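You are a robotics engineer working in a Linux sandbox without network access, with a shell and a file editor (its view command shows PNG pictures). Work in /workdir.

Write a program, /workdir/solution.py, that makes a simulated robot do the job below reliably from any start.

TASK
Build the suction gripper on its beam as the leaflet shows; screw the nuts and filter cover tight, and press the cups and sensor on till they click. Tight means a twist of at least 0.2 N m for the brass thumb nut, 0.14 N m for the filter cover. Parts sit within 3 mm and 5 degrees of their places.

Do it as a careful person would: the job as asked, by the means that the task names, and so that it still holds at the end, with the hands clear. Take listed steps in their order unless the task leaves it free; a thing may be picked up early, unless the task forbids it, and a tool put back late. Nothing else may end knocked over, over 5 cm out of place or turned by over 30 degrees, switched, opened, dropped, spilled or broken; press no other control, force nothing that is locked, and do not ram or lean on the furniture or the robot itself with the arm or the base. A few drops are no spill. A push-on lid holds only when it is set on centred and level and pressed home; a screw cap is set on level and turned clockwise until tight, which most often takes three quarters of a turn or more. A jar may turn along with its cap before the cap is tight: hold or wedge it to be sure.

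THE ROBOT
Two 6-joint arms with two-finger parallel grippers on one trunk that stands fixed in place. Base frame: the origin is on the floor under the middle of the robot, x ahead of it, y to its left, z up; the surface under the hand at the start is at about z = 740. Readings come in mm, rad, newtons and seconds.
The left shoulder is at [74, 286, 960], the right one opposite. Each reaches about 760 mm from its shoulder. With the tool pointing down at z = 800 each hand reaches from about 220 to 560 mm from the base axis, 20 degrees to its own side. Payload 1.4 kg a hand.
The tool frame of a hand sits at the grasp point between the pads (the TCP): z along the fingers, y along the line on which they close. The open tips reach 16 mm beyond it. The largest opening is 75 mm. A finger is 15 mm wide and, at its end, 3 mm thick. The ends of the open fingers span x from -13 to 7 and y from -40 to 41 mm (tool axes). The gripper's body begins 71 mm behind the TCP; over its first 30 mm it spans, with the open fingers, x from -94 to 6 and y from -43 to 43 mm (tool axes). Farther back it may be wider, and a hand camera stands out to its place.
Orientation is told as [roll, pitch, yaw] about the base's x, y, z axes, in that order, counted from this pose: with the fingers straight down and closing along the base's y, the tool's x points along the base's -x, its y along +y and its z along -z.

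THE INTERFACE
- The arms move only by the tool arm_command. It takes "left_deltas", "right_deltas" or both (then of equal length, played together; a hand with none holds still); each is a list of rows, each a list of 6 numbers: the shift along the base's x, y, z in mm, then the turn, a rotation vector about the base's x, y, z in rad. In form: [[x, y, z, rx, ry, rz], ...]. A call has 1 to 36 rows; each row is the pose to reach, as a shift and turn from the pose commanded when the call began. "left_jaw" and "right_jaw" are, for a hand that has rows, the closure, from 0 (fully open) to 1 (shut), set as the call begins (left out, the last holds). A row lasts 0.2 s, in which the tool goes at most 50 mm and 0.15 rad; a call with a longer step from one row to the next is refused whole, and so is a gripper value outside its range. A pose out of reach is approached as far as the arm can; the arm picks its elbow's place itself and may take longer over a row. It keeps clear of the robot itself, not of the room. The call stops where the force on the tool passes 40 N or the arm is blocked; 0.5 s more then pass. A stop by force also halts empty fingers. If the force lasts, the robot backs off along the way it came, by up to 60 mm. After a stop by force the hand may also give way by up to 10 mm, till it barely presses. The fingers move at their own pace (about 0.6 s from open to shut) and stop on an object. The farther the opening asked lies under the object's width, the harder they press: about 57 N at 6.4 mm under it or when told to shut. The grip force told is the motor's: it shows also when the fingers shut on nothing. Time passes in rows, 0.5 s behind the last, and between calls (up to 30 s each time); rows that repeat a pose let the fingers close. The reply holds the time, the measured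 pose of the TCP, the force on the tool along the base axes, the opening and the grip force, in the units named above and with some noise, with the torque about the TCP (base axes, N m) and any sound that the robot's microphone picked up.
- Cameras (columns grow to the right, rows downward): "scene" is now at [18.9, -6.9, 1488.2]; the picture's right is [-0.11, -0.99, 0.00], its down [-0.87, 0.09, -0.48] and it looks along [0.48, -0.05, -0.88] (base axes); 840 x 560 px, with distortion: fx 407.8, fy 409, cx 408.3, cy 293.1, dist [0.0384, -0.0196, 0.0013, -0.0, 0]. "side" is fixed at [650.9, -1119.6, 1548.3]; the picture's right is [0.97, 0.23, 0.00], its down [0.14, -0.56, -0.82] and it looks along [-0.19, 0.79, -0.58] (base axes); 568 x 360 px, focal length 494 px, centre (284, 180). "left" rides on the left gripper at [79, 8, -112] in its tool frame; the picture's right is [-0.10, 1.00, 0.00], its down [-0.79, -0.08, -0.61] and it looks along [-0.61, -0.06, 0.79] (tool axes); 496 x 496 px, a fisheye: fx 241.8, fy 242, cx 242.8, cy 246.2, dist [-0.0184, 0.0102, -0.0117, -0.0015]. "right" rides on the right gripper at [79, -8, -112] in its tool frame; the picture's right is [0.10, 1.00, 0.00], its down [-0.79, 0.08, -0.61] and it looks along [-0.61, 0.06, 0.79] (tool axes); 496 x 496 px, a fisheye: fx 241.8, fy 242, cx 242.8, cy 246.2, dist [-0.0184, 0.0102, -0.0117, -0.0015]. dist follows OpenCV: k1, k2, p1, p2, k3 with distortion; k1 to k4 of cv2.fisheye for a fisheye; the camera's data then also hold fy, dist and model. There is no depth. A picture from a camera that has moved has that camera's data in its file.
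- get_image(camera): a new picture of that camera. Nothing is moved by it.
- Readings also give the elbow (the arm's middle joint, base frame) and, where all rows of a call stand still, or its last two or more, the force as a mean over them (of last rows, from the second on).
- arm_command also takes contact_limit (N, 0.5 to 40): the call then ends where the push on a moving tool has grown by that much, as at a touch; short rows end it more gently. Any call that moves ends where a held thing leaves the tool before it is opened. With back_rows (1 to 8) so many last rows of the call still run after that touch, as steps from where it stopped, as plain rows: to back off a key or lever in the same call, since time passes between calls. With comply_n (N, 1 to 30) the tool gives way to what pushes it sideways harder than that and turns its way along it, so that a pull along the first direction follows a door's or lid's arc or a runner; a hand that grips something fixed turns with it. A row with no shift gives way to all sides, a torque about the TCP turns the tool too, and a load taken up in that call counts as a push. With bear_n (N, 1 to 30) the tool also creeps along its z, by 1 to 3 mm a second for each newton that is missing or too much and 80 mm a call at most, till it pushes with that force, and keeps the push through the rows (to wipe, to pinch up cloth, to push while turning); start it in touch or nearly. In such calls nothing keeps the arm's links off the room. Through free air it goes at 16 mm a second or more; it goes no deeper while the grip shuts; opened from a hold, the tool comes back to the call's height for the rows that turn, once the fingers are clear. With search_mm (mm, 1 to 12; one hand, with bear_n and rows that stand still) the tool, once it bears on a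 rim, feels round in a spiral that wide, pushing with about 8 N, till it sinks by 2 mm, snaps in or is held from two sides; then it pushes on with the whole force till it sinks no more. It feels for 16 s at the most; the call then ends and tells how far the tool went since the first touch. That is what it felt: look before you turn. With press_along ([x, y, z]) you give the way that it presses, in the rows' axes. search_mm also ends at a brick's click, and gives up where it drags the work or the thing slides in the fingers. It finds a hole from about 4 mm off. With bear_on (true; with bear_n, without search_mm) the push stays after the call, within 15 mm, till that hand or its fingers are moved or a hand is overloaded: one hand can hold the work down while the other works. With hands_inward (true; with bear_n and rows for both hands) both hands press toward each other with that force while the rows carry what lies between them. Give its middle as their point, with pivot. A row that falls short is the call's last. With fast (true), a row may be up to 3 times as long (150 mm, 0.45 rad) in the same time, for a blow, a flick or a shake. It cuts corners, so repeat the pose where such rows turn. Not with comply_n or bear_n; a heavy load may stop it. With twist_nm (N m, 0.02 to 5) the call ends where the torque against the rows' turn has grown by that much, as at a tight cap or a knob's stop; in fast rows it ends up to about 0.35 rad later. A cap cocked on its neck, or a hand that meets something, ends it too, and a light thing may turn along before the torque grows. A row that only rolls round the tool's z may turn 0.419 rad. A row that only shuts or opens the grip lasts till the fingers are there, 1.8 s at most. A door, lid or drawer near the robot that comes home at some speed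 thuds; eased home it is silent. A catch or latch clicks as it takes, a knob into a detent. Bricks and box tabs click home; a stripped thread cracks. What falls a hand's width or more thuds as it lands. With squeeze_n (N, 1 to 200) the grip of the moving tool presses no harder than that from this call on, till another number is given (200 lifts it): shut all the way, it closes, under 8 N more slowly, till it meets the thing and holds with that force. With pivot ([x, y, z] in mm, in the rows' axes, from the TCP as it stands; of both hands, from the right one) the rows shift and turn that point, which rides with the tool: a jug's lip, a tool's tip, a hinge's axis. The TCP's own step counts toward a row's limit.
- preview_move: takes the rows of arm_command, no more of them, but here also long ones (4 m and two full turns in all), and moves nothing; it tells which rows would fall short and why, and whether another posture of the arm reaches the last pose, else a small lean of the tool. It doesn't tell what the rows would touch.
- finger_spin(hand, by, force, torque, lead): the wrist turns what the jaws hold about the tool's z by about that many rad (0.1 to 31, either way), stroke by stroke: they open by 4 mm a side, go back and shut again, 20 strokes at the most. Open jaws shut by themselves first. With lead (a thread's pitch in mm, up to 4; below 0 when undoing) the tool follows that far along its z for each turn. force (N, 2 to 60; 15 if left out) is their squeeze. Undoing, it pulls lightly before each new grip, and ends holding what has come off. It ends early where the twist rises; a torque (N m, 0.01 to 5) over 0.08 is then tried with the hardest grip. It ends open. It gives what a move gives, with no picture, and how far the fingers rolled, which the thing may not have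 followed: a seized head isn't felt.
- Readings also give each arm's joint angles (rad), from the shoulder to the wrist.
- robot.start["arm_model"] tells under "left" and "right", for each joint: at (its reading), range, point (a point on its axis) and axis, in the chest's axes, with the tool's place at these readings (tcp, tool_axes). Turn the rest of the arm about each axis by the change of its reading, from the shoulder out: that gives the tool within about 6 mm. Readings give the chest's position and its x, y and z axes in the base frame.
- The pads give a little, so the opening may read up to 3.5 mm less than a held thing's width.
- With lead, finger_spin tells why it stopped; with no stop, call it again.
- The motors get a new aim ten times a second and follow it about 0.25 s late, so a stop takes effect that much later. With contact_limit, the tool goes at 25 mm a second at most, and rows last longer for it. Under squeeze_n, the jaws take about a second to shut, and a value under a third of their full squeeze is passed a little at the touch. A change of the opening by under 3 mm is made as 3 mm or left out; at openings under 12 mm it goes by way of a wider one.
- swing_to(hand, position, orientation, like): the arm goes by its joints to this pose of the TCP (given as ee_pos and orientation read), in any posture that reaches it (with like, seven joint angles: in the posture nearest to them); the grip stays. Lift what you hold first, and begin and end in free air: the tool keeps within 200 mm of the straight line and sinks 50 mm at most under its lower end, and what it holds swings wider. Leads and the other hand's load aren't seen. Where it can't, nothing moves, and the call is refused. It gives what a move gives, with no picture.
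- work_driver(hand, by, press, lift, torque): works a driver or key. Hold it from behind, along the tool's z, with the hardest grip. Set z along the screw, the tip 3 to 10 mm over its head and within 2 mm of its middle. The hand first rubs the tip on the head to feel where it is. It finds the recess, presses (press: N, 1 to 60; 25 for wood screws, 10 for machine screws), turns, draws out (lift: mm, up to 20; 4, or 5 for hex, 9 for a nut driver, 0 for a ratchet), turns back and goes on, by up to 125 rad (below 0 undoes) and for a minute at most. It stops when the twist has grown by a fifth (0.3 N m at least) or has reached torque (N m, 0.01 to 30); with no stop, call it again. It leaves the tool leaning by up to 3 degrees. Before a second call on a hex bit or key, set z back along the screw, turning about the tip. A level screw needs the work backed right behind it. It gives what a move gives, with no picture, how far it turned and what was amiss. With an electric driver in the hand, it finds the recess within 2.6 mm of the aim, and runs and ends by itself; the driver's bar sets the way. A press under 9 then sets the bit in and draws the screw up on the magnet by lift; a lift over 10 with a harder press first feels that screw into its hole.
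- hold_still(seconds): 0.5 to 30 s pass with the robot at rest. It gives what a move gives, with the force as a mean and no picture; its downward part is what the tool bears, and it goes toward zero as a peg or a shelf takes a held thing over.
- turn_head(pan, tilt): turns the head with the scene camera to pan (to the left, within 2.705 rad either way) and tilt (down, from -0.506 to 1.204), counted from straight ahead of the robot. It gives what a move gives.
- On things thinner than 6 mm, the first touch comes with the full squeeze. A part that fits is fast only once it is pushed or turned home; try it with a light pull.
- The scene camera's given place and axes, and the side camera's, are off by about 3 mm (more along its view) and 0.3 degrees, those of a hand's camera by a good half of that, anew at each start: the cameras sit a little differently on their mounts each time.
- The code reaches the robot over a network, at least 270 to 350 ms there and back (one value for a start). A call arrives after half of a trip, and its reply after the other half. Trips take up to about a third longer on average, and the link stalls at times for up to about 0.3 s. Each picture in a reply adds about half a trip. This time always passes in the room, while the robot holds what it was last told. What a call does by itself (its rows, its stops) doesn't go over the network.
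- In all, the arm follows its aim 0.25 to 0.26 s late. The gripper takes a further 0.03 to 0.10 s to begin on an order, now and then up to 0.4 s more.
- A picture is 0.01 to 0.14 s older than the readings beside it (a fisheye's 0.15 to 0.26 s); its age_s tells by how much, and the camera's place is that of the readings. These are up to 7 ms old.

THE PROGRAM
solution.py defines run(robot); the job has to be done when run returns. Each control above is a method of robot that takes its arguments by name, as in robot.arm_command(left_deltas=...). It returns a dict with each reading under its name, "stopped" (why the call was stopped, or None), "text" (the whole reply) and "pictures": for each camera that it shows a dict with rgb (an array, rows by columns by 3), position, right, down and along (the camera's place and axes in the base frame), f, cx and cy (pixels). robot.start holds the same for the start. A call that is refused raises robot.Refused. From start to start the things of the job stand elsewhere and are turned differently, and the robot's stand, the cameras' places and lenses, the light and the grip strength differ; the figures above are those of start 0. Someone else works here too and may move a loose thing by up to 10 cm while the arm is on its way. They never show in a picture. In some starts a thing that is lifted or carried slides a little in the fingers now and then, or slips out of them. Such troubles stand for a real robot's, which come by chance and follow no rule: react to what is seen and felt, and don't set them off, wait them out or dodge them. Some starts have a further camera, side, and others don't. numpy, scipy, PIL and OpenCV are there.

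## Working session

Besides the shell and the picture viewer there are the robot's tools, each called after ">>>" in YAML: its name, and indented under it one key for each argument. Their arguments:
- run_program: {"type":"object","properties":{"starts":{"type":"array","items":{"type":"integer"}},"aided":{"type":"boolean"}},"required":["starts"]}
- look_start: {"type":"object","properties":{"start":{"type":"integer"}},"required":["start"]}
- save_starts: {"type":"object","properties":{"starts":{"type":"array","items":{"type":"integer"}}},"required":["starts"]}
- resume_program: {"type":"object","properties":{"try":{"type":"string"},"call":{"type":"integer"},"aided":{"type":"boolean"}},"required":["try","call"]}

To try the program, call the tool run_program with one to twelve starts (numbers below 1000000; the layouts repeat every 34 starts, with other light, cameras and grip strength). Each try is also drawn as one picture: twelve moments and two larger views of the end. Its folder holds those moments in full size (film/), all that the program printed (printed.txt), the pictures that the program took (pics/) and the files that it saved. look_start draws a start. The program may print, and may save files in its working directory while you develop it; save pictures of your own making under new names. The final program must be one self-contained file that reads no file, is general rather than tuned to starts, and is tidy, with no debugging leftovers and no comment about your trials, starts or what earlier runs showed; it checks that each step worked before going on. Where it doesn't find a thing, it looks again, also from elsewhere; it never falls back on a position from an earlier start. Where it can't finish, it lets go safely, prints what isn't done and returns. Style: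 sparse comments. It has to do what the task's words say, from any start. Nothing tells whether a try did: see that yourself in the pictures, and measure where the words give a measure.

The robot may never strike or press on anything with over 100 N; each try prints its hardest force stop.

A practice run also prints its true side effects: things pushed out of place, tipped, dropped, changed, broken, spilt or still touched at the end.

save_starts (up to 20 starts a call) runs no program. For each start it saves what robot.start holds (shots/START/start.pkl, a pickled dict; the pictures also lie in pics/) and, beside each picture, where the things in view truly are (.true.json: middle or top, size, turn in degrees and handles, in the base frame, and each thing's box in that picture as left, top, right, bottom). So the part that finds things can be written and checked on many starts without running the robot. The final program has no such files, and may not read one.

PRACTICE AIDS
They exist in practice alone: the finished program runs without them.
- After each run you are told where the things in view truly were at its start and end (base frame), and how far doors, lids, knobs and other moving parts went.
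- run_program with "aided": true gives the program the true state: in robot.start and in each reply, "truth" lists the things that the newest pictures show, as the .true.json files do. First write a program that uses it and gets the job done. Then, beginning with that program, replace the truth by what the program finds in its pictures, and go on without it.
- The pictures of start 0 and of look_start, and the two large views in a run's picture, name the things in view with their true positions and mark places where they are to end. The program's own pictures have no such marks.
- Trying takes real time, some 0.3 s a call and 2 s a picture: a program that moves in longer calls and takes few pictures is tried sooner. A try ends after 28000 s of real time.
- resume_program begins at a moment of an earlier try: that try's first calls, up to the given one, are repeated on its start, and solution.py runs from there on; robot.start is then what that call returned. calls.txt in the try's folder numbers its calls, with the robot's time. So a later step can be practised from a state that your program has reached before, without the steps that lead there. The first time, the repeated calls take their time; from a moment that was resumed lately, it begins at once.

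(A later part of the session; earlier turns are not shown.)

```bash
cd /workdir; cat src/50_plan.py
```

```text
# ---------------------------------------------------------------- planning

GRIP = np.array([1.0, 0, 8])    # tool axes: the middle of a hold
TIP = np.array([6.0, 0, 15.5])  # where the shut fingers press
NAIL = np.array([2.0, 0, 16])   # and the middle of their end
LEAN_STEP = rad(5)
LEANS, HEADINGS = np.arange(-7, 14) * LEAN_STEP, rad(np.arange(-180, 180, 7.5))
RELAY = 3.0                     # cost of setting a part down and taking it up again

# A handle closes along one of the part's axes, or on something round where the axis is None.
Handle = namedtuple("Handle", "point axis width cost lift", defaults=(0, 0))
HANDLES = {
    "cross arm": [Handle((0, y, 22), 0, 22, cost) for y, cost in ((0, 0), (-28, 2), (28, 2), (-56, 6), (56, 6))]
    + [Handle((0, y, 35), None, 10.6, 7) for y in (-NIPPLE_Y, NIPPLE_Y)],
    "nut": [Handle((0, 0, 13), None, 25.5), Handle((0, 0, 13), None, 25.5, 2, 4.5), Handle((0, 0, 7), 2, 13.9, 5)],
    "cup": [Handle((0, 0, 13), None, 22.8), Handle((0, 0, 13), None, 22.8, 2, 5.5), Handle((0, 0, 11.5), 2, 23, 5)],
    "filter": [Handle((0, 0, 16), None, 16), Handle((0, 0, 16), None, 16, 2, 5.5), Handle((0, 0, 11), 2, 22, 4)],
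    "cover": [Handle((0, 0, 24), None, 29.6), Handle((0, 0, 17.7), 2, 35.4, 4)],
    "sensor": [Handle((0, 0, 20), 1, 33.8), Handle((0, 0, 20), 0, 18, 0.5), Handle((0, 0, 15), 2, 29.8, 3)],
}
Hold = namedtuple("Hold", "arm handle opening point headings costs")
Move = namedtuple("Move", "cost part hold heading lean seat spot end_heading end_lean", defaults=(None,) * 8)
Drag = namedtuple("Drag", "cost part arm point heading lean roll shift")
NO_MOVE = Move(np.inf)


def cheapest(moves):
    return min(moves, key=lambda move: move.cost, default=NO_MOVE)


def lowest_index(costs):
    return np.unravel_index(costs.argmin(), costs.shape)


def grasp_pose(point, heading, lean, reach=GRIP, roll=0.0):
    return tool_pose(point, heading, lean, roll) @ pose(None, -reach)


def heading_and_lean(T):
    along = T[:3, 2] @ rz(yaw_of(T))
    return yaw_of(T), np.arctan2(along[0], -along[2])


@functools.lru_cache(None)
def hand_cloud(hand, opening, closed=None):
    """Points on the fingers, open and closed, on the gripper's body, the camera and the wrist, in tool axes."""
    z = np.arange(16, -72, -3.0)
    back, front, thick = (np.interp(-z, -FINGER[:, 0], FINGER[:, k]) for k in (1, 2, 3))
    faces = [0 * z + opening / 2, thick + opening / 2] + ([0 * z + closed / 2] if closed else [])
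    fingers = [np.c_[x, s * y, z] for s in (-1, 1) for x in (back, front) for y in faces]
    tips = corners((-0.5, 2, 4.5), (-opening / 2 - 1, opening / 2 + 1), [16])
    across = np.linspace(-44, 44, 15)
    body = [corners(np.linspace(-94, 13, 16), across, [-69]), corners((-94, 13), across, (-76, -84, -92, -100)),
            corners(np.linspace(-82, 1, 8), (-44, 44), (-84, -100))]
    camera = apply(nominal_mount(SIDE[hand]), corners((-12, -4, 4, 12), (-12, -4, 4, 12), (-22, -10, 2)))
    wrist = WRIST + 58 * unit(corners(*[(-3, -1, 1, 3)] * 3))
    return np.vstack(fingers + [tips] + body + [camera, wrist]).astype(np.float32)


class Relief:
    """Height map of the table, widened by several margins."""

    MARGINS = (0, 2.5, 5, 7.5, 10)

    def __init__(self, world, without=(), ghosts=()):
        heights, bodies = world.ground(), world.bodies(*without, *world.leaflet) + list(ghosts)
        for body in bodies:
            draw(heights, body)
        self.levels, self.wall = [cv2.dilate(heights, disc(margin)) for margin in self.MARGINS], world.wall
        self.roofs = [body for body in bodies if isinstance(body, Seat) and body.kind == "cross arm"]

    def overhang(self, part):
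        """The cost of lifting a part from beside or under the cross arms."""
        X = apply(part.T, part.shape.edges(UP)[0])
        X = X[X[:, 2] < TABLE + BEAM_TOP + 5]
        X[:, 2] = TABLE + BEAM_TOP + 5
        room = min([roof.shape.distance(apply(inv(roof.T), X)).min(initial=99) for roof in self.roofs] + [99])
        return np.inf if room < 1 and part.centre[2] < TABLE + BEAM_TOP else 0.1 * max(8 - room, 0)**2

    @staticmethod
    def place(poses, cloud):
        poses = poses.astype(np.float32)
        return cloud @ poses[:, :3, :3].transpose(0, 2, 1) + poses[:, None, :3, 3]

    def clearance(self, poses, cloud):
        """Room round the cloud at each pose; room under it counts for more than room beside it."""
        X = self.place(poses, cloud)
        (i, j), z = cells(X), X[..., 2]
        room, near = np.full(z.shape, 12.0), z - self.levels[-1][i, j] < 5
        i, j, z = i[near], j[near], z[near]
        room[near] = np.min([np.hypot(max(margin - CELL / 2, 0), 2.5 * np.maximum(z - heights[i, j], 0))
                             for margin, heights in zip(self.MARGINS, self.levels)], 0)
        return np.minimum(room.min(1), 0.5 * (self.wall - X[..., 1].max(1)))

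    def headroom(self, poses, cloud):
        X = self.place(poses, cloud)
        return (X[..., 2] - cv2.dilate(self.levels[-1], disc(10))[cells(X)]).min(1)


def lean_cost(lean):
    return ((lean - rad(18)) / rad(28))**2


def rate(arm, relief, point, headings, gaps, reach=GRIP, fine=False, roll=0.0):
    """How awkward it is to have the hand at a point, for each heading and lean; fine work wants a well bent elbow."""
    T = np.tile(np.eye(4), (len(headings), len(LEANS), 1, 1))
    leaning = np.array([tool_pose(0, 0, lean, roll)[:3, :3] for lean in LEANS])
    T[..., :3, :3] = np.array([rz(h) for h in headings])[:, None] @ leaning
    T[..., :3, 3] = point - T[..., :3, :3] @ reach
    slack = np.minimum(arm.slack(T), arm.slack(raised(T, 30)) + 0.06)
    room = np.zeros(slack.shape)
    room[slack > 0.12] = relief.clearance(T[slack > 0.12], hand_cloud(arm.name, *map(round, gaps)))
    turn = wrap(headings - bearing(point - shoulder(arm.name)))[:, None]
    costs = lean_cost(LEANS) + (turn / rad(75))**2 + 20 * np.maximum(0.45 - slack, 0)**2 + 0.14 * np.maximum(7.5 - room, 0)**2
    costs = costs + 12 * np.maximum((1.1 if fine else 0.95) - inverse(arm.name, T)[..., 2], 0)**2
    for spot, heading, lean in arm.failures:
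        if norm(spot[:2] - point[:2]) < 25:
            costs = costs + 4 * np.exp(-(wrap(headings - heading)[:, None] / rad(35))**2 - ((LEANS - lean) / rad(20))**2)
    return np.where(room > 1.5, costs, np.inf)


def closings(part, handle):
    """Where the fingers take a handle, and the headings at which they close level on it."""
    point, axis = apply(part.T, handle.point), part.T[:3, 2]
    point[2] = max(point[2], apply(part.T, part.shape.hull)[:, 2].min() + 12.5) + handle.lift
    if handle.axis is None:
        return point, HEADINGS if abs(axis[2]) > 0.97 else bearing(axis) + np.array([0, np.pi])
    across = part.T[:3, handle.axis]
    return point, bearing(across) + np.array([-0.5, 0.5] if abs(across[2]) < 0.25 else []) * np.pi


def tippings(part, heading):
    """Ways to set down a part held at this heading: lean steps to make, the tip that leaves it at rest, and the cost."""
    ahead, aside, up = part.T[:3, 2] @ rz(heading)
    if part.upright or abs(aside) > 0.3:
        return [(0, 0.0, 0.0)]
    ways = []
    for rest in (0, np.pi / 2, -np.pi / 2, np.pi):
        tip = wrap(np.arctan2(ahead, up) - rest)
        for steps in range(-len(LEANS) + 1, len(LEANS)):
            short = abs(tip - steps * LEAN_STEP)
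            if short < rad(19) and abs(steps) <= abs(tip) / LEAN_STEP + 0.5:
                ways.append((steps, tip, (short / rad(14))**2))
    return ways


def stepped(costs, steps):
    """Costs over the leans, read so many steps further on."""
    k = np.arange(len(LEANS)) + steps
    return np.where((k >= 0) & (k < len(LEANS)), costs[..., k % len(LEANS)], np.inf)


class Planner:
    """Chooses hands, holds and places for the things as they stand now."""

    def __init__(self, world, arms):
        self.world, self.arms, self.relief, self.placings = world, arms, Relief(world), {}

    def holds(self, part, relief):
        found, best, overhang = [], np.inf, relief.overhang(part)
        for handle, (spare, extra) in itertools.product(HANDLES[part.kind], ((16, 0), (9, 1.5))):
            point, headings = closings(part, handle)
            extra += handle.cost + overhang
            if len(headings) == 0 or extra == np.inf or (len(headings) > 2 and best < extra + 1):
                continue
            trailing = (part.centre - point)[:2] @ [np.cos(headings), np.sin(headings)] < -15
            for arm in self.arms:
                costs = rate(arm, relief, point, headings, (handle.width + spare, handle.width - 2)) + extra
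                costs[np.ix_(trailing, LEANS > rad(31))] = np.inf
                if np.isfinite(costs.min()):
                    found.append(Hold(arm, handle, handle.width + spare, point, headings, costs))
                    best = min(best, costs.min())
        return found

    def effort(self, part, relief):
        """The cost of the easiest hold on a part."""
        return min([hold.costs.min() for hold in self.holds(part, relief)] + [np.inf])

    def placing(self, seat, arm, handle, turn):
        """Headings and costs for holding a part at its seat, with room to turn it to and fro."""
        key = seat, arm, handle, turn
        if key not in self.placings:
            point, headings = closings(Part(seat.kind, seat.home @ pose(rz(turn))), handle)
            costs = sum(rate(arm, self.relief, point, headings + swing, [handle.width + 12], fine=True) for swing in (-0.22, 0.22))
            self.placings[key] = headings, costs + 3.0 * (LEANS < 0)
        return self.placings[key]

    def ease(self, seat):
        handles = [handle for handle in HANDLES[seat.kind] if handle.cost < 3]
        return min(self.placing(seat, arm, handle, 0)[1].min() + handle.cost for arm in self.arms for handle in handles)

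    def direct(self, part, holds, seat):
        """The best way to carry a part to its seat in one hold."""
        moves = []
        for hold in holds if part.upright else ():
            if part.kind in ROUND:
                headings, costs = self.placing(seat, hold.arm, hold.handle, 0)
                total = hold.costs.min(0) + costs.min(0)
                k = total.argmin()
                moves.append(Move(total[k], part, hold, hold.headings[hold.costs[:, k].argmin()], LEANS[k],
                                  seat, None, headings[costs[:, k].argmin()], LEANS[k]))
            for turn in (0, np.pi) if hold.handle.axis is not None and hold.handle.cost < 3 else ():
                headings, costs = self.placing(seat, hold.arm, hold.handle, turn)
                i, k = lowest_index(hold.costs + costs)
                moves.append(Move(hold.costs[i, k] + costs[i, k], part, hold, hold.headings[i], LEANS[k],
                                  seat, None, headings[i], LEANS[k]))
        return cheapest(moves)

    def ghosts(self, kind, bars=None):
        """What will stand on the beam, or on some of its cross arms, by the last part of a kind."""
        order = list(NEEDED)
        return [seat for seat in self.world.seats if not seat.filled and order.index(seat.kind) <= order.index(kind)
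                and (bars is None or any(abs(seat.p[1] - bar.p[1]) < 20 for bar in bars))]

    def spots(self, without):
        """Free places on the table, and a map of the room round each cell."""
        taken = np.zeros(GRID.shape[:2], np.float32)
        for body in self.world.bodies(without) + self.ghosts("sensor"):
            draw(taken, body)
        room = cv2.distanceTransform(((taken == 0) & self.world.top).astype(np.uint8), cv2.DIST_L2, 5) * CELL
        reach = np.array([norm(GRID - shoulder(hand)[:2], axis=-1) for hand in SIDE])
        merit = np.where((room > 27) & (reach.min(0) < 620), np.minimum(room, 50) - 0.04 * abs(reach - 470).mean(0), -99)
        found = []
        while merit.max() > -99 and len(found) < 22:
            found.append(GRID[lowest_index(-merit)])
            merit[norm(GRID - found[-1], axis=-1) < 50] = -99
        return found, room

    def onward(self, part, relief, seats):
        """What it will cost to bring a part to one of the seats from where it would then rest."""
        holds, ease = self.holds(part, relief), min([*map(self.ease, seats), 50])
        relays = 2 + 2 * round(tilt_of(part.T) / (np.pi / 2))
        costs = [hold.costs.min() + relays * RELAY + ease for hold in holds] + [np.inf]
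        if part.upright:
            return min(costs + [self.direct(part, holds, seat).cost for seat in seats])
        for hold in holds:
            for heading, row in zip(hold.headings, hold.costs) if len(hold.headings) == 2 else ():
                costs += [(row + stepped(lean_cost(LEANS), steps)).min() + cost + RELAY + ease
                          for steps, tip, cost in tippings(part, heading)
                          if (ry(-tip) @ rz(-heading) @ part.T[:3, 2])[2] > 0.9]
        return min(costs)

    def puts(self, part, holds, spots):
        """Ways to set a part down elsewhere: the move, the part at rest there, and a key for its like."""
        relief, headings, tables = Relief(self.world, [part]), HEADINGS[::2], {}
        for hold in holds:
            spins = part.kind in ROUND and len(hold.headings) > 2
            for i in [None] if spins else np.argsort(hold.costs.min(1))[:2]:
                rows = hold.costs.argmin(0) if spins else np.full(len(LEANS), i)
                pick, heading = hold.costs[rows, np.arange(len(LEANS))], hold.headings[rows[0]]
                local = pose(rz(-heading)) @ shifted(part.T, -hold.point)
                for steps, tip, extra in tippings(part, heading):
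                    if not np.isfinite((pick + stepped(0 * LEANS, steps)).min()):
                        continue
                    tipped = pose(ry(-steps * LEAN_STEP)) @ local
                    height = max(round(0.5 - apply(tipped, part.shape.hull)[:, 2].min() / 2) * 2 - 1, 13)
                    rest = ry(-tip) @ local[:3, :3]
                    plain = part.kind in ROUND and rest[2, 2] > 0.9
                    for n, spot in enumerate(spots):
                        key = hold.arm, n, height, hold.opening
                        if key not in tables:
                            tables[key] = rate(hold.arm, relief, np.r_[spot, TABLE + height], headings, [hold.opening])
                        total = pick + stepped(tables[key], steps) + extra + RELAY
                        for j in [lowest_index(total)[0]] if plain else np.flatnonzero(np.isfinite(total.min(1))):
                            k, R = total[j].argmin(), rz(headings[j])
                            move = Move(total[j, k], part, hold, hold.headings[rows[k]], LEANS[k],
                                        None, spot, headings[j], LEANS[k] + steps * LEAN_STEP)
                            xy = spot + R[:2] @ apply(tipped, part.shape.centre)
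                            yield move, R @ rest, xy, (n, plain or tuple(np.round(5 * R @ rest)[:, 1:].flat))

    def relocation(self, part, holds, seats, in_the_way=False):
        """The best way to set a part down where it is easier to take to one of the seats."""
        later, (spots, room) = Relief(self.world, [part], self.ghosts(part.kind)), self.spots(None if in_the_way else part)
        outline, ease = part.shape.edges(UP)[0], min([*map(self.ease, seats), 50])
        best, known, staying = NO_MOVE, {}, self.onward(part, later, seats)
        for move, R, xy, key in sorted(self.puts(part, holds, spots), key=lambda put: put[0].cost):
            if move.cost + ease >= best.cost:
                break
            if move.cost + ease + (RELAY + 2) * (R[2, 2] < 0.9) >= best.cost:
                continue
            if key not in known:
                there = self.world.resting(part.kind, R, xy)
                free = room[cells(apply(there.T, outline))].min()
                known[key] = min(self.onward(there, later, seats), 99) + (max(36 - free, 0) / 14)**2 if free > 10 else np.inf
            if known[key] < min(staying, 99) - 1 or in_the_way:
                best = cheapest([best, move._replace(cost=move.cost + known[key])])
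        return best

    def open_seats(self, kind):
        return [seat for seat in self.world.seats if seat.kind == kind and not seat.filled]

    def clearing(self, part):
        """The best way to get a part away from where it is."""
        move = self.relocation(part, self.holds(part, Relief(self.world, [part])), self.open_seats(part.kind), True)
        return move if move.cost < 17 else cheapest([move, self.dragging(part)])

    def dragging(self, part):
        """The best way to slide a part, under the shut fingertips, to where it is easier to take."""
        relief, later = Relief(self.world, [part]), Relief(self.world, [part], self.ghosts(part.kind))
        outline, tops = apply(part.T, part.shape.edges(UP)[0]), np.zeros(GRID.shape[:2], np.float32)
        draw(tops, part)
        points = [part.centre + part.T[:3, 1] * y for y in ((0, -32, 32) if part.kind == "cross arm" else [0])]
        points = [np.r_[point[:2], tops[cells(point)] + 5] for point in points]
        starts = [(rate(arm, self.relief, point, HEADINGS, [0], NAIL, roll=roll) + abs(roll), arm, point, roll)
                  for arm in self.arms for point in points for roll in (0, -np.pi / 2, np.pi / 2)]
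        starts = [start for start in sorted(starts, key=lambda start: start[0].min())[:4] if np.isfinite(start[0].min())]
        blocks = [body for body in self.world.around(part) if body not in self.world.fitted]
        low = outline[outline[:, 2] > outline[:, 2].min() + 6][::3]

        def room(shift):
            return min([body.shape.distance(apply(inv(body.T), low + shift)).min() for body in blocks] + [30])

        def hardship(shift):
            there = Part(part.kind, shifted(part.T, shift))
            far = min(norm((there.centre - shoulder(hand))[:2]) for hand in SIDE)
            near_beam = max(130 - self.world.beam.shape.distance(apply(inv(self.world.beam.T), there.centre[None]))[0], 0)
            return min(self.effort(there, later), 14) + 0.02 * near_beam + 0.03 * max(far - 600, 0) + 0.1 * (30 - room(shift))

        best, here, least = NO_MOVE, hardship(0 * UP), min(room(0 * UP), 6) - 1
        for way in np.array([rz(angle)[:, 0] for angle in HEADINGS[::3]]) if starts else ():
            tables = [start[0] for start in starts]
            for length in range(15, 121, 15):
                if room(way * length) < least or not self.world.top[cells(outline + way * (length + 25))].all():
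                    break
                tables = [np.maximum(table, rate(arm, relief, point + way * length, HEADINGS, [0], NAIL, roll=roll))
                          if np.isfinite(table.min()) else table for table, (_, arm, point, roll) in zip(tables, starts)]
                n, i, k = lowest_index(np.array(tables))
                cost = tables[n][i, k] + 2 * RELAY + 0.01 * length
                if cost >= best.cost:
                    break
                there = hardship(way * length) if length % 30 == 0 else np.inf
                if there < here - 0.5:
                    _, arm, point, roll = starts[n]
                    best = cheapest([best, Drag(cost + there, part, arm, point, HEADINGS[i], LEANS[k], roll, way * length)])
        return best

    def unloading(self, arm, part, handle):
        """The best way to set down a part that is in the hand."""
        heading, lean = heading_and_lean(arm.tool)
        costs = np.where(abs(LEANS - lean) == abs(LEANS - lean).min(), 0, np.inf)[None]
        hold = Hold(arm, handle, handle.width + 14, apply(arm.tool, GRIP), np.array([heading]), costs)
        return self.relocation(part, [hold], self.open_seats(part.kind), True)

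    def next_move(self, kind):
        parts, seats = [part for part in self.world.loose if part.kind == kind], self.open_seats(kind)
        holds = [self.holds(part, Relief(self.world, [part])) for part in parts]
        effort = np.array([min([hold.costs.min() for hold in ways] + [200]) for ways in holds])
        direct = [[self.direct(part, ways, seat) for seat in seats] for part, ways in zip(parts, holds)]
        relayed = effort[:, None] + RELAY + np.minimum([self.ease(seat) for seat in seats], 200)
        costs = np.minimum([[move.cost for move in row] for row in direct], relayed + 1.5)
        due = np.array([seat.p[0] > max(other.p[0] for other in seats) - 50 for seat in seats])
        later = [self.effort(part, Relief(self.world, [part], self.ghosts(kind))) for part in parts]
        urge = np.minimum(later, effort + 20) - effort
        pairs = [(i, j) for i, j in zip(*linear_sum_assignment(costs * (1 + 0.2 * due) - np.outer(urge, due)))]
        for i, j in sorted(pairs, key=lambda p: (not due[p[1]], costs[p] - urge[p[0]])):
            move = direct[i][j]
            if move.cost > relayed[i, j] + 0.5:
                move = cheapest([move, self.relocation(parts[i], holds[i], [seats[j]])])
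            if effort[i] > 9 and np.isfinite(move.cost):
                move = cheapest([move, self.dragging(parts[i])])
            if np.isfinite(move.cost):
                return self.rescue(move) or move
        neighbours = {other for part in parts for other in self.world.loose
                      if other is not part and norm(other.centre - part.centre) < other.shape.radius + 50}
        return cheapest(map(self.clearing, [*parts, *neighbours]))

    def rescue(self, move):
        """A move for a part that this cross arm and what goes on it would shut in, or that is out of reach."""
        if isinstance(move, Drag) or move.seat is None or move.part.kind != "cross arm":
            return None
        bars, bare = self.world.bars + [move.seat], Relief(self.world, self.world.loose)
        for part in sorted(self.world.loose, key=lambda part: part.p[0]):
            if part is not move.part and part.centre[0] > self.world.beam.p[0] - 150:
                later = self.effort(part, Relief(self.world, [part], self.ghosts(part.kind, bars)))
                if later > 4 and (later > self.effort(part, Relief(self.world, [part])) + 1.5 or self.effort(part, bare) > 7):
                    clearing = self.clearing(part)
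                    if clearing.cost < 40:
                        return clearing
        return None

    def stance(self, point, seat):
        """The best hand for pressing at a point, with its heading and lean."""
        relief = Relief(self.world, [seat])
        tables = [rate(arm, relief, point, HEADINGS, [0], TIP, True) + 6 * np.maximum(rad(30) - LEANS, 0) for arm in self.arms]
        n, i, k = lowest_index(np.array(tables))
        if not np.isfinite(tables[n][i, k]):
            raise Trouble(f"no room to press the {seat.kind}")
        return self.arms[n], HEADINGS[i], LEANS[k]

    def sweep(self, seat, opening):
        """The best hand and lean for screwing a part, and the headings between which it turns."""
        relief, point, best = Relief(self.world, [seat]), apply(seat.home, HANDLES[seat.kind][0].point), (np.inf,)
        for arm in self.arms:
            costs = rate(arm, relief, point, HEADINGS, [opening]) + 3.0 * (LEANS < 0)
            for steps in range(3, 17):
                window = np.array([np.roll(costs, -n, 0) for n in range(steps + 1)])
                total = window.max(0) + window.mean(0) + 3 * (16 / steps - 1)
                i, k = lowest_index(total)
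                if total[i, k] < best[0]:
                    best = total[i, k], arm, LEANS[k], HEADINGS[i] + steps * rad(7.5), HEADINGS[i]
        if not np.isfinite(best[0]):
            raise Trouble(f"no room to turn the {seat.kind}")
        return best[1:]
```

```bash
cd /workdir; cat src/30_arm.py
```

```text
# ---------------------------------------------------------------- an arm

FLEX = np.array([0, 1.2, -2.0, 10.0, 0, 0]) * 1e-3          # rad per N m, between reading and link
BACKLASH = np.array([3.3, 1.7, 0.3, 1.4, 3.3, 2.5]) * 1e-3
INWARD = rad(70)                                            # the trunk stops the first joint soon after
STIFFNESS = np.array([80.0, 80.0, 80.0, 10.0, 10.0, 10.0])  # N m per rad
# What is learnt of an arm: joint offsets, their local drift, its base's shift against the beam, its camera's turn.
ERROR_SPREAD = np.r_[rad([1.7, 1.0, 1.0, 2.8, 1.6, 3.6]), np.array([1.5, 2, 2, 3, 2.5, 2.5]) * 1e-3, 9, 7, 1.5, [0.003] * 3]
LEAD_SPREAD = np.array([2.1, 2.8, 3.5, 5.6, 5.0, 4.2]) * 1e-3
PULSE_GAIN = np.array([0.6, 0.7, 0.6, 0.45, 0.45, 0.5])
PULSE_NOISE = np.array([1.5, 3.0, 4.0, 2.0, 1.5, 2.0]) * 1e-3
PRESSES = (17, 21, 25, 29)                                  # N, for a push fit
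PARK = np.array([270.0, 330, 980])                          # of the left hand

# Outline of the open right gripper as its camera sees it: segments in tool axes.
GRIPPER_OUTLINE = np.array([
    [11.4, 56.2, -57.3, 10.1, 42.6, -20.8], [9.7, 41.3, -15.8, 7.9, 38.7, 8.7], [-4.4, 36.5, 13.6, -43.9, 36.3, -43.2],
    [4.7, 37.4, 14.7, -1.1, 37.5, 15.3], [-21.2, 51.8, -69.5, 15.2, 52.4, -69.0], [9.7, -44.0, -20.6, 12.0, -55.9, -55.2],
    [7.6, -39.5, 8.6, 9.3, -42.7, -15.9], [-35.1, -36.9, -32.9, -1.3, -35.8, 9.4], [11.9, -56.1, -58.0, 12.9, -55.4, -73.3],
    [2.2, 18.7, -72.2, 1.2, -0.8, -71.8], [9.3, -6.3, -66.0, 9.3, -24.2, -66.0], [-4.6, -2.0, -67.4, -4.6, -1.7, -60.4],
]).reshape(-1, 2, 3)

# A finger from its inner face outward: (z, x from, x to, thickness).
FINGER = np.array([(16, -3, 7, 2), (8, -8, 8, 3), (-20, -28, 10, 6.5), (-48, -47, 11.5, 15), (-58, -75, 12, 19),
                   (-72, -94, 13, 19)], float)


def gripper_hulls(opening):
    """Convex pieces of the gripper, in tool axes."""
    hulls = [corners((13, -94), (-46, 46), (-65, -100)), corners((-10, -75), (-32, 32), (-100, -200))]
    for s in (-1, 1):
        rings = [corners((x0, x1), s * (opening / 2 + np.array([0, thick])), [z]) for z, x0, x1, thick in FINGER]
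        hulls += [np.vstack(pair) for pair in zip(rings, rings[1:])]
    return hulls


def nominal_mount(side):
    along = unit([-0.6117, 0.0594 * side, 0.7888])
    right = np.array([0.0976 * side, 0.9952, 0])
    right = unit(right - along * (along @ right))
    return pose(np.c_[right, np.cross(along, right), along], [78.5, -7.8 * side, -112.3])


def blend(A, B, t, turn=None):
    """Pose between A and B; a tool that closes level keeps doing so."""
    turn = wrap(yaw_of(B) - yaw_of(A)) if turn is None else turn
    rest = logm((rz(turn) @ A[:3, :3]).T @ B[:3, :3])
    return pose(rz(turn * t) @ A[:3, :3] @ expm(rest * t), A[:3, 3] * (1 - t) + B[:3, 3] * t)


class Arm:
    """Moves one arm by its true pose, working against the friction of each joint."""

    def __init__(self, robot, name):
        self.robot, self.name = robot, name
        self.errors, self.doubt = np.zeros(18), np.diag(ERROR_SPREAD**2)
        self.play, self.seat = np.zeros(6), nominal_mount(SIDE[name])
        self.band_trim, self.sag_trim, self.pulse_trim = np.zeros(6), np.zeros(6), np.zeros((2, 6))
        self.travel, self.snaps, self.slip, self.barred, self.failures = np.zeros(6), 0, None, [], []
        self.q = self.joints(robot.start)
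        self.take(robot.start)
        self.lead_doubt = np.diag(np.r_[np.zeros(6), LEAD_SPREAD, LEAD_SPREAD]**2)
        self.reset_aim(0.5)

    def reset_aim(self, spread, strain=0.0):
        """Takes the measured pose for the commanded one, with so many mm of doubt."""
        self.aim = forward(self.name, self.q + strain)
        self.lead_doubt[:6], self.lead_doubt[:, :6] = 0, 0
        self.lead_doubt[:6, :6] = np.diag(spread * np.repeat([1, 0.004], 3))**2

    def joints(self, reply):
        return np.delete(reply[self.name + "_joint angles"], 2)

    def take(self, reply):
        q = self.joints(reply)
        self.play = np.clip(self.play + (q - self.q) / BACKLASH, -1, 1)
        self.travel += abs(q - self.q)
        self.q, self.reply = q, reply
        self.snaps += any(sound in str(reply.get("heard")) for sound in ("snap", "click"))
        self.opening = reply[self.name + "_opening"]
        self.force = np.array(reply.get(self.name + "_mean force", reply[self.name + "_contact_force"]))
        self.load = jacobian(self.name, q).T @ np.r_[1e-3 * self.force, reply[self.name + "_torque"]]

    @property
    def offset(self):
        return self.errors[:6] + self.errors[6:12]

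    @property
    def base(self):
        return self.errors[12:15]

    @property
    def mount(self):
        return self.seat @ pose(expm(self.errors[15:]))

    @property
    def link_angles(self):
        return self.q + self.offset + FLEX * gravity(self.name, self.q) - BACKLASH * self.play

    @property
    def tool(self):
        return shifted(forward(self.name, self.link_angles), self.base)

    def jacobian(self, point):
        return jacobian(self.name, self.link_angles, point - self.base)

    def reading_for(self, T):
        q = inverse(self.name, shifted(T, -self.base))
        return q - self.offset - FLEX * gravity(self.name, q)

    def slack(self, T):
        """How far the nearest joint is from its limit at these poses, or the hand from the parked one."""
        q = inverse(self.name, shifted(T, -self.base))
        limits = np.minimum(q - self.offset - Q_MIN, Q_MAX - q + self.offset).min(-1)
        limits = np.minimum(limits, norm(T[..., :2, 3] - PARK[:2] * [1, SIDE[self.name]], axis=-1) / 200 - 0.8)
        for barred in self.barred:
            limits = np.minimum(limits, norm(q - self.offset - barred, axis=-1))
        return np.minimum(limits, np.minimum(q[..., 2] - Q_MIN[2], 2.5 * (INWARD - q[..., 0])))

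    def friction(self, q):
        """Half width of each joint's dead band, and the command offset at its middle."""
        load = gravity(self.name, q)
        band = np.array([6.5, 10, 5, 22, 18, 14]) + np.array([0, 2.3, 2.7, 8, 8, 8]) * abs(load)
        return band * 1e-3, self.sag_trim - np.array([0, 0.5, 0.8, 4, 4, 4]) * load * 1e-3

    def send(self, commands, opening=None, resumes=2, **options):
        """Plays joint commands, one a row. A stop for a slip in the fingers is noted, and the move goes on."""
        poses = []
        for q in commands:
            T, before = forward(self.name, np.clip(q, Q_MIN + 0.005, Q_MAX - 0.005)), poses[-1] if poses else self.aim
            step = gap(before, T)
            n = int(max(norm(step[:3]) / 49, norm(step[3:]) / 0.145) / (3 if options.get("fast") else 1)) + 1
            poses += [twist(step * (k + 1) / n, before[:3, 3]) @ before for k in range(n)]
        if opening is not None:
            options[self.name + "_jaw"] = float(np.clip(1 - opening / 75, 0, 1))
        for i in range(0, len(poses), 36):
            rows = [gap(self.aim, T).tolist() for T in poses[i:i + 36]]
            reply = self.robot.arm_command(**{self.name + "_deltas": rows}, **options)
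            self.take(reply)
            if reply["stopped"]:
                self.reset_aim(4.0)
                if "left the tool" in reply["stopped"] and resumes:
                    self.slip = self.tool[:3, 3]
                    nearest = norm(np.array(commands) - self.q, axis=1).argmin()
                    return self.send(commands[nearest:], None, resumes - 1, **options)
                break
            if any("out of reach" in key for key in reply):
                self.barred = self.barred[-3:] + [self.q]
                self.reset_aim(6.0, -self.load / STIFFNESS)
                raise Trouble(f"the {self.name} arm fell short")
            self.aim = poses[i:i + 36][-1]
        return reply

    def rest_command(self):
        return self.q + self.friction(self.q)[1]

    def commands_for(self, poses):
        """Commands that lead each joint by its friction, the readings they should give and the ways they end in."""
        commands, way, last = [], np.zeros(6), self.q - BACKLASH * self.play
        for T in poses:
            q = self.reading_for(T)
            way = np.clip(way + (q - last) / 0.002, -1, 1)
            band, sag = self.friction(q)
            commands.append(q + sag + way * (band + self.band_trim + BACKLASH))
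            last = q
        return commands, last + way * BACKLASH, way

    def route(self, targets, speed):
        """Poses a row apart through the targets, easing in and out."""
        poses = [self.tool] + list(targets)
        steps = [gap(a, b) for a, b in zip(poses, poses[1:])]
        knots = np.cumsum([0] + [max(norm(s[:3]), 330 * norm(s[3:]), 1e-3) for s in steps])
        n = int(knots[-1] / (0.2 * speed) * 1.3) + 2
        t = np.arange(1, n + 1) / n
        places = np.interp((t - 0.3 * np.sin(2 * np.pi * t) / (2 * np.pi)) * knots[-1], knots, np.arange(len(knots)))
        spans = np.minimum(places.astype(int), len(steps) - 1)
        return [blend(poses[k], poses[k + 1], u - k) for k, u in zip(spans, places)]

    def glide(self, *targets, speed=200, opening=None, free=True, again=True):
        before = self.q
        commands, goal, way = self.commands_for(self.route(targets, speed))
        stretched = goal[2] < 0.62     # a nearly straight elbow follows late
        reply = self.send(commands + commands[-1:] * (2 + 3 * stretched) + [goal + self.friction(goal)[1]] * (1 + stretched), opening)
        if reply["stopped"] or (free and self.force[2] > 9):
            raise Trouble(f"the {self.name} hand met something")
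        if free and not self.learn(goal, way * (abs(goal - before) > 0.02) * (abs(way) > 0.9)) and again:
            self.glide(targets[-1], speed=60, again=False)

    def learn(self, goal, way):
        """Kalman update of the commanded pose and the friction from where the joints came to rest. False if far off."""
        turn = np.eye(6)
        turn[3:, 3:] = R = self.aim[:3, :3]
        H = np.c_[np.linalg.solve(jacobian(self.name, self.q), turn), -np.diag(way), -np.eye(6)]
        P = self.lead_doubt + np.diag(np.r_[np.zeros(6), LEAD_SPREAD, LEAD_SPREAD] * 0.15)**2
        miss, noise = self.q - goal, np.where(way == 0, 0.1, 0.7 * LEAD_SPREAD)
        near = (abs(miss) < self.friction(goal)[0] + 0.025 + 0.015 * np.eye(6)[5] + 0.1 * max(0.9 - goal[2], 0)).all()
        if not near:
            note('  aim lost', 1e3 * miss, way, self.force)
            P[:6, :6] += np.diag(np.repeat([20, 0.08], 3))**2
            noise = np.minimum(noise, self.friction(goal)[0])
        S = H @ P @ H.T + np.diag(noise)**2
        limit = 3 * np.sqrt(np.diag(S))
        K = P @ H.T @ np.linalg.inv(S)
        x, self.lead_doubt = K @ np.clip(miss, -limit, limit), P - K @ H @ P
        self.aim = pose(R @ expm(x[3:6]), self.aim[:3, 3] + x[:3])
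        self.band_trim, self.sag_trim = self.band_trim + x[6:12], self.sag_trim + x[12:]
        return near

    def nudge(self, step):
        """Moves joints by a few mrad with one short pulse of the command."""
        way, before = np.sign(step), self.q
        step = step + BACKLASH * (way - self.play) * abs(way)
        band, sag = self.friction(before)
        kick = way * (1.55 * band + np.where(way > 0, *self.pulse_trim)) + step / PULSE_GAIN
        rest = before + sag
        self.send([rest, rest + kick, rest], fast=True)
        learn = 0.6 * np.clip((step - self.q + before) * way, -0.006, 0.006) / PULSE_GAIN
        self.pulse_trim = np.clip(self.pulse_trim + learn * np.array([way > 0, way < 0]), -0.02, 0.03)
        self.sag_trim = self.sag_trim - 0.8 * np.clip(self.q - before, -0.006, 0.006) * (way == 0)

    def settle(self, target, tolerance=(1.0, 1.0, 1.0, 0.02), point=(0, 0, 0), tries=6, slant=(0, 0)):
        """Brings a point of the tool within the tolerance (ahead, aside, up, turn) of its target, on a slant through it."""
        weight = np.diag(1 / np.r_[tolerance[:3], [tolerance[3]] * 3])
        weight[:2, 2] = -np.divide(slant, tolerance[:2])
        weight[:3, :3] = weight[:3, :3] @ rz(-yaw_of(target))
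        here = pose(None, point)
        for attempt in range(tries + 1):
            error = weight @ gap(self.tool @ here, target @ here)
            if abs(error).max() < 1 or attempt == tries:
                return abs(error).max()
            J = weight @ self.jacobian(apply(self.tool, point))
            plans = []
            for use in map(np.array, itertools.product((0, 1), repeat=6)):
                step = np.linalg.solve((J * use).T @ (J * use) + np.eye(6) * 0.03**-2, (J * use).T @ error)
                noise = (PULSE_NOISE + 0.15 * abs(step)) * use
                plans.append((norm(error - J @ step)**2 + 0.4 * norm(J * noise)**2, step * use))
            cost, step = min(plans, key=lambda plan: plan[0])
            if cost > norm(error)**2 - 0.3:
                return abs(error).max()
            if abs(step).max() > 0.025:
                self.glide(target, speed=60)
            else:
                self.nudge(step)

    def grip(self, opening, rows=3, **options):
        self.send([self.rest_command()] * rows, opening, **options)

    def relax(self):
        self.grip(None, 2)

    def bearing_down(self, commands, point, force, ahead=0.0):
        """The commands with a push added at a point that rides with the tool: downward, and a share of it ahead."""
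        local, push = apply(inv(self.tool), point), 1e-3 * force * (ahead * rz(yaw_of(self.tool))[:, 0] - UP)
        return [q + push @ jacobian(self.name, q, apply(forward(self.name, q), local))[:3] / STIFFNESS for q in commands]

    def dip_commands(self, point, depth):
        """Commands that lower a point by the shoulder alone, which keeps it from straying sideways."""
        band, sag = self.friction(self.q)
        way, drop = np.sign(depth), depth / -self.jacobian(point)[2, 1]
        lead = way * (band[1] + self.band_trim[1]) + BACKLASH[1] * (way - self.play[1])
        return [self.q + sag + np.eye(6)[1] * (lead + drop * k / 3) for k in (1, 2, 3, 3)]

    def slant(self, point):
        """How far a point goes ahead and aside for each mm that the shoulder lifts it."""
        way = self.jacobian(point)[:3, 1] @ rz(yaw_of(self.tool))
        return way[:2] / way[2]

    def twirl(self, target, point, depth, force, angles):
        """Sets a point down and turns to and fro about it under a light push, so that a hole finds its pin."""
        path = np.concatenate([np.linspace(a, b, int(abs(b - a) / 0.1) + 2)[1:] for a, b in zip((0, *angles), angles)])
        commands = self.bearing_down(self.commands_for([turned(target, a, point) for a in path])[0], point, force)
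        self.send(self.dip_commands(point, depth) + commands + commands[-1:], fast=True)

    def push(self, target, point, force):
        commands = self.commands_for(self.route([target], 30))[0]
        commands = [self.bearing_down([q], point, force * (k + 1) / len(commands))[0] for k, q in enumerate(commands)]
        self.send(commands + commands[-1:] * 2)

    def snap_down(self, point):
        """Presses down at a point ever harder, till a snap is heard. Returns whether it was."""
        rest, before, local = self.rest_command(), self.snaps, apply(inv(self.tool), point)
        for force in PRESSES:
            # Each press rises and falls within one call, since a call must not end far from its aim.
            shares = (0.25, 0.5, 0.75, 1, 1, 1, 1, 1, 0.65, 0.3, 0.1, 0.1)
            reply = self.send([self.bearing_down([rest], point, share * force, 0.15)[0] for share in shares], resumes=0)
            note('  force', force, (apply(self.tool, local) - point) @ rz(yaw_of(self.tool)), self.force @ rz(yaw_of(self.tool)))
            if self.snaps > before or reply["stopped"] or norm(apply(self.tool, local) - point) > 12:
                break
        self.unsettle(0.08)
        return self.snaps > before

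    def drag(self, point, shift, force):
        """Sets a point down and draws it along under a light push."""
        start = raised(self.tool, -5)
        path = [shifted(start, shift * t) for t in np.linspace(0, 1, int(norm(shift) / 5) + 2)]
        commands = self.bearing_down(self.commands_for(path)[0], point, force)
        self.send(self.dip_commands(point, 8) + commands[:1] * 2 + commands + commands[-1:] * 2)

    def stroke(self, start, centre, angle, opening, wait, force=0.0, **options):
        """Sets the fingers, waits so many rows for them and turns about the vertical through the centre."""
        n = int(abs(angle) / (0.17 if angle < 0 else 0.24)) + 2
        t = np.arange(1, n + 1) / n
        t = t - 0.2 * np.sin(2 * np.pi * t) / (2 * np.pi)
        commands, goal, _ = self.commands_for([turned(start, angle * u, centre) for u in t])
        commands = self.bearing_down(commands, centre, force)
        rows = [self.rest_command()] * wait + commands + commands[-1:] + [goal + self.friction(goal)[1]]
        return self.send(rows, opening, fast=True, **options)

    def twist_about(self, point):
        """The torque on the tool about the vertical through a point, N m."""
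        return self.reply[self.name + "_torque"][2] + 1e-3 * np.cross(self.tool[:3, 3] - point, self.force)[2]

    def picture(self):
        keep = np.ones(18)
        keep[6:12] = np.exp(-self.travel.sum() / 1.5 - 0.15 * np.minimum(self.travel / 0.005, 1))
        self.errors, self.travel = self.errors * keep, np.zeros(6)
        self.doubt = self.doubt * np.outer(keep, keep) + np.diag(ERROR_SPREAD**2 * (1 - keep**2))
        view = View(self.robot.get_image(camera=self.name)["pictures"][self.name], self.tool @ self.mount)
        for hull in gripper_hulls(self.opening):
            view.hide(apply(self.tool, hull))
        return view

    def sensitivity(self, view):
        """How the arm's errors move things in its picture, and the spread of that twist about the camera."""
        G = np.zeros((6, 18))
        G[:, :6] = G[:, 6:12] = -self.jacobian(view.eye)
        G[:3, 12:15], G[3:, 15:] = -np.eye(3), -view.C[:3, :3]
        return G, G @ self.doubt @ G.T + np.diag([0.3] * 3 + [0.0007] * 3)**2

    def doubt_at(self, view, point):
        """Covariance of where a point appears in a view, from the arm's errors."""
        A = np.c_[np.eye(3), np.cross(np.eye(3), point - view.eye).T]
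        return A @ self.sensitivity(view)[1] @ A.T

    def unsettle(self, share):
        self.doubt = self.doubt + np.diag(share * ERROR_SPREAD)**2

    def correct(self, view, G, S, fit):
        self.errors = self.errors + self.doubt @ G.T @ np.linalg.solve(S, fit.x)
        view.C = self.tool @ self.mount

    def calibrate(self, view, marks, others):
        """Kalman update of the arm's errors from the beam and what is fixed on it. Returns the fit's score."""
        G, S = self.sensitivity(view)
        fit, unsure = view.fit(marks, others, S, (6, 4, 3, 2, 2), view.eye, room=True), np.diag(S)[3:].max() > 0.012**2
        if unsure or (fit.score < 0.62 and fit.count > 150):
            more = np.diag(0.35 * ERROR_SPREAD)**2
            wide = S + G @ more @ G.T + unsure * np.diag([6] * 3 + [0.015] * 3)**2
            best = search_beam(view, marks, others, wide, fit, 20 if unsure else 5 * (fit.score < 0.45))
            note('  search', fit.score, int(fit.count), best.score, int(best.count), deg(best.x - fit.x))
            if best.score > max(fit.score + 0.07 * (not unsure), 0.58):
                self.doubt = self.doubt + more
                self.correct(view, G, wide, best)
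                G, S = self.sensitivity(view)
                fit = view.fit(marks, others, S, (4, 3, 2, 2), view.eye, room=True)
        if fit.score < (0.65 if unsure else 0.45) or fit.count < (150 if unsure else 80):
            return 0.0
        self.correct(view, G, S, fit)
        W, PG = np.linalg.inv(S), self.doubt @ G.T
        self.doubt = self.doubt - PG @ (W - W @ np.linalg.solve(fit.info + W, W)) @ PG.T
        self.doubt = (self.doubt + self.doubt.T) / 2
        return fit.score

    def seat_camera(self, view):
        """Finds how the camera sits on its mount from the outline of the open fingers."""
        side, t = SIDE[self.name], np.linspace(0, 1, 10)[:, None]
        ends = GRIPPER_OUTLINE * [1, side, 1]
        P = (ends[:, :1] * (1 - t) + ends[:, 1:] * t).reshape(-1, 3)
        G = np.repeat(unit(ends[:, 1] - ends[:, 0]), 10, 0) * side
        sigma, x = np.array([2.0] * 3 + [0.003] * 3), np.zeros(6)

        def seat(x):
            return nominal_mount(side) @ pose(expm(x[3:]), x[:3])

        for reach in (10, 7, 4, 3, 2, 2):
            uv, n = view.lens.across(inv(seat(x)), P, G)
            offset, quality = match(view.image, uv, n, np.full((len(P), 3), 1 / 240), reach)
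            J = np.stack([((view.lens.project(apply(inv(seat(x + e)), P)) - uv) * n).sum(1) / e.sum()
                          for e in np.diag(sigma * 1e-3)], 1)
            dx = np.zeros(6)
            for _ in range(4):
                w = quality / (1 + ((offset - J @ dx) / max(0.3 * reach, 0.5))**2)**2
                dx = np.linalg.solve((J.T * w) @ J + np.diag(sigma**-2), (J.T * w) @ offset - x / sigma**2)
            x = x + dx
        return np.mean((quality > 0) & (abs(offset - J @ dx) < 0.7)), seat(x)


def search_beam(view, marks, others, spread, fit, tries):
    """Looks for a better fit of the beam: slid along its length, and from scattered starts."""
    def fitted(start, reaches):
        return view.fit(marks, others, spread, reaches, view.eye, start, room=True)

    def slid(fit):
        for _ in range(2):
            shift = view.displaced(fit.D).slide(marks, others, 36) if fit.score > 0.3 else 0 * UP
            if abs(shift[1]) > 1.5 or (norm(shift) > 4 and fit.score < 0.7):
                fit = max(fit, fitted(fit.x + [*shift, 0, 0, 0], (5, 4, 3, 2, 2)), key=worth)
        return fit

    def worth(fit):
        return fit.score * np.sqrt(fit.count)

    best = slid(fit)
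    for start in view.scatter(marks, others, spread, view.eye, tries) if tries and best.score < 0.8 else ():
        best = max(best, slid(fitted(start, (6, 5, 4, 3, 2, 2))), key=worth)
        if best.score > 0.8:
            break
    return best


def find_beam(view):
    """Searches a picture from a fixed camera for the beam. Returns the score and the body."""
    P, G, gauges, weight = view.outline([Body(BEAM, pose(None, (540, 0, TABLE)))], [])
    keep = np.random.default_rng(0).random(len(P)) < weight * 500 / max(weight.sum(), 1)
    P, G, gauges = P[keep] - (540, 0, TABLE), G[keep], gauges[keep]
    if len(P) < 50:
        return 0.0, None
    image, ys, guesses = cv2.GaussianBlur(view.image, (0, 0), 1.0), np.arange(-120, 121, 6), []
    for yaw, x in itertools.product(rad([-4, -2, 0, 2, 4]), range(380, 720, 3)):
        n = view.lens.across(inv(view.C) @ pose(rz(yaw), (x, 0, TABLE)), P, G)[1]
        uv = view.project(P @ rz(yaw).T + np.c_[0 * ys + x, ys, 0 * ys + TABLE][:, None])
        merit = np.clip(((sample(image, uv + 2 * n) - sample(image, uv - 2 * n)) * gauges).sum(2), -0.3, 0.7).mean(1)
        guesses.append((merit.max(), x, ys[merit.argmax()], yaw))
    found = []
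    for _, x, y, yaw in sorted(guesses)[-4:]:
        beam = Body(BEAM, pose(rz(yaw), (x, y, TABLE)))
        fit = view.fit([beam], [], [10, 10, 3, 0.004, 0.004, 0.02], (4, 3, 2, 2, 2))
        T = fit.D @ beam.T
        found.append((fit.score, Body(BEAM, pose(rz(yaw_of(T)), (T[0, 3], T[1, 3], TABLE)))))
    return max(found, key=lambda f: f[0])
```

```bash
cd /workdir; grep -n '"cup"\|"nut"\|"filter"' tmp/src_bak3/20_models.py; grep -n 'mouth\|0.68' tmp/src_bak3/10_vision.py; cat tmp/v2.py; ls runs | head -30
```

```text
55:    "nut": Shape(lathe("brass", [(0, 6.5), (5.8, 6.5), (5.8, 12.6), (13.9, 12.6)]) + [spot("black", 13.9, 3.1)]),
56:    "cup": Shape(lathe("red", [(0, 7.2), (8.2, 7.2), (12.65, 10.8), (16.4, 7.45), (23, 11.4)]) + [spot("mouth", 23, 10.6)]),
57:    "filter": Shape(lathe("white", [(0, 8.0), (22, 8.0)]) + [spot("jig", z, 4.4) for z in (0, 22)]),
63:NEEDED = {"cross arm": 4, "nut": 4, "cup": 8, "filter": 1, "cover": 1, "sensor": 1}
64:ROUND = ("nut", "cup", "filter", "cover")
93:    return (bars + [Seat("nut", beam, (0, y, foot + BAR_TOP)) for y in STUDS]
94:            + [Seat("cup", bar, (0, y, NIPPLE_FOOT)) for y in (-NIPPLE_Y, NIPPLE_Y) for bar in bars]
95:            + [Seat("filter", beam, (0, FILTER_Y, FILTER_SEAT)), Seat("cover", beam, (0, FILTER_Y, COVER_SEAT)),
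8:              lens=(70, 32, 28), bore=(85, 68, 25), paper=(200, 196, 178), mouth=(62, 18, 16))
162:                shaded = solid.paint not in ("red", "mouth")    # the cups' folds make no steady edges
163:                colour[k] = np.outer(0.68 + 0.32 * shaded * (N[front] @ R[2]), COLOUR[solid.paint])
from ck import *
import glob,re,random
random.seed(1)
items=[]
for f in sorted(glob.glob('/workdir/runs/038_start*/log.txt')):
    d=f[:-7]
    for l in open(f):
        m=re.match(r' *(\d+) .* (refit|held|measure) (cup|nut) ([\d.]+) (\d+)',l)
        if m and float(m[4])>.36 and int(m[5])>40: items.append((d,int(m[1]),m[2],m[3]))
random.shuffle(items);cnt=Counter();data=[]
for d,n,tag,kind in items:
    cnt[tag,kind]+=1
    if cnt[tag,kind]>40: continue
    v,Ts,shapes,others=pickle.load(open(f'{d}v/{n:04d}_{tag}.pkl','rb'));v.image=v.image.astype(np.float32)
    if Ts[0][2,2]>.95: data.append((tag,kind,v,Ts[0],others))
body=lathe("red", [(0, 7.2), (8.2, 7.2), (12.65, 10.8), (16.4, 7.45), (23, 11.4)])
nut=lathe("brass", [(0, 6.5), (5.8, 6.5), (5.8, 12.6), (13.9, 12.6)])
E0=dict(EVEN)
for name,kind,shape,even in (('mouth','cup',SHAPES['cup'],{}),('plain','cup',Shape(body+[spot('mouth',0,3.2)]),{}),('nut','nut',SHAPES['nut'],{}),('nut2','nut',Shape(nut+[spot('black',z,3.1) for z in(0,13.9)]),{}),('even.75','nut',Shape(nut+[spot('black',z,3.1) for z in(0,13.9)]),dict(brass=.75)),('even.9','nut',Shape(nut+[spot('black',z,3.1) for z in(0,13.9)]),dict(brass=.9))):
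    SHAPES[kind]=shape;EVEN.clear();EVEN.update(E0,**even);R={}
    for tag,k,v,T,others in data:
        if k!=kind: continue
        p=Part(kind,T);f=v.fit([p],others,[1.5,1.5,1.5,.02,.02,.02],(4,3,2,2),p.centre);q=p.flipped;g=v.fit([q],others,[2,2,1.5,.02,.02,.02],(6,4,3,2,2),p.centre)
        R.setdefault(tag,[]).append((f.score,f.count,g.score,f.score-g.score,norm(f.x[:3])))
    for tag,v in sorted(R.items()): v=np.array(v);print(name,tag,len(v),'score',np.percentile(v[:,0],[5,25,50]),'n',np.median(v[:,1]).round(),'flip',np.percentile(v[:,2],[50,95]),'margin',np.percentile(v[:,3],[2,10,50]),'shift',np.median(v[:,4]).round(2))
033_start1
033_start11
033_start16
033_start2
033_start4
033_start7
034_start0
034_start10
034_start7
034_start8
035_start0
035_start1
035_start10
035_start11
035_start12
035_start13
035_start2
035_start3
035_start4
035_start5
035_start7
035_start9
037_start4
038_start0
038_start1
038_start10
038_start11
038_start12
038_start13
038_start2
```

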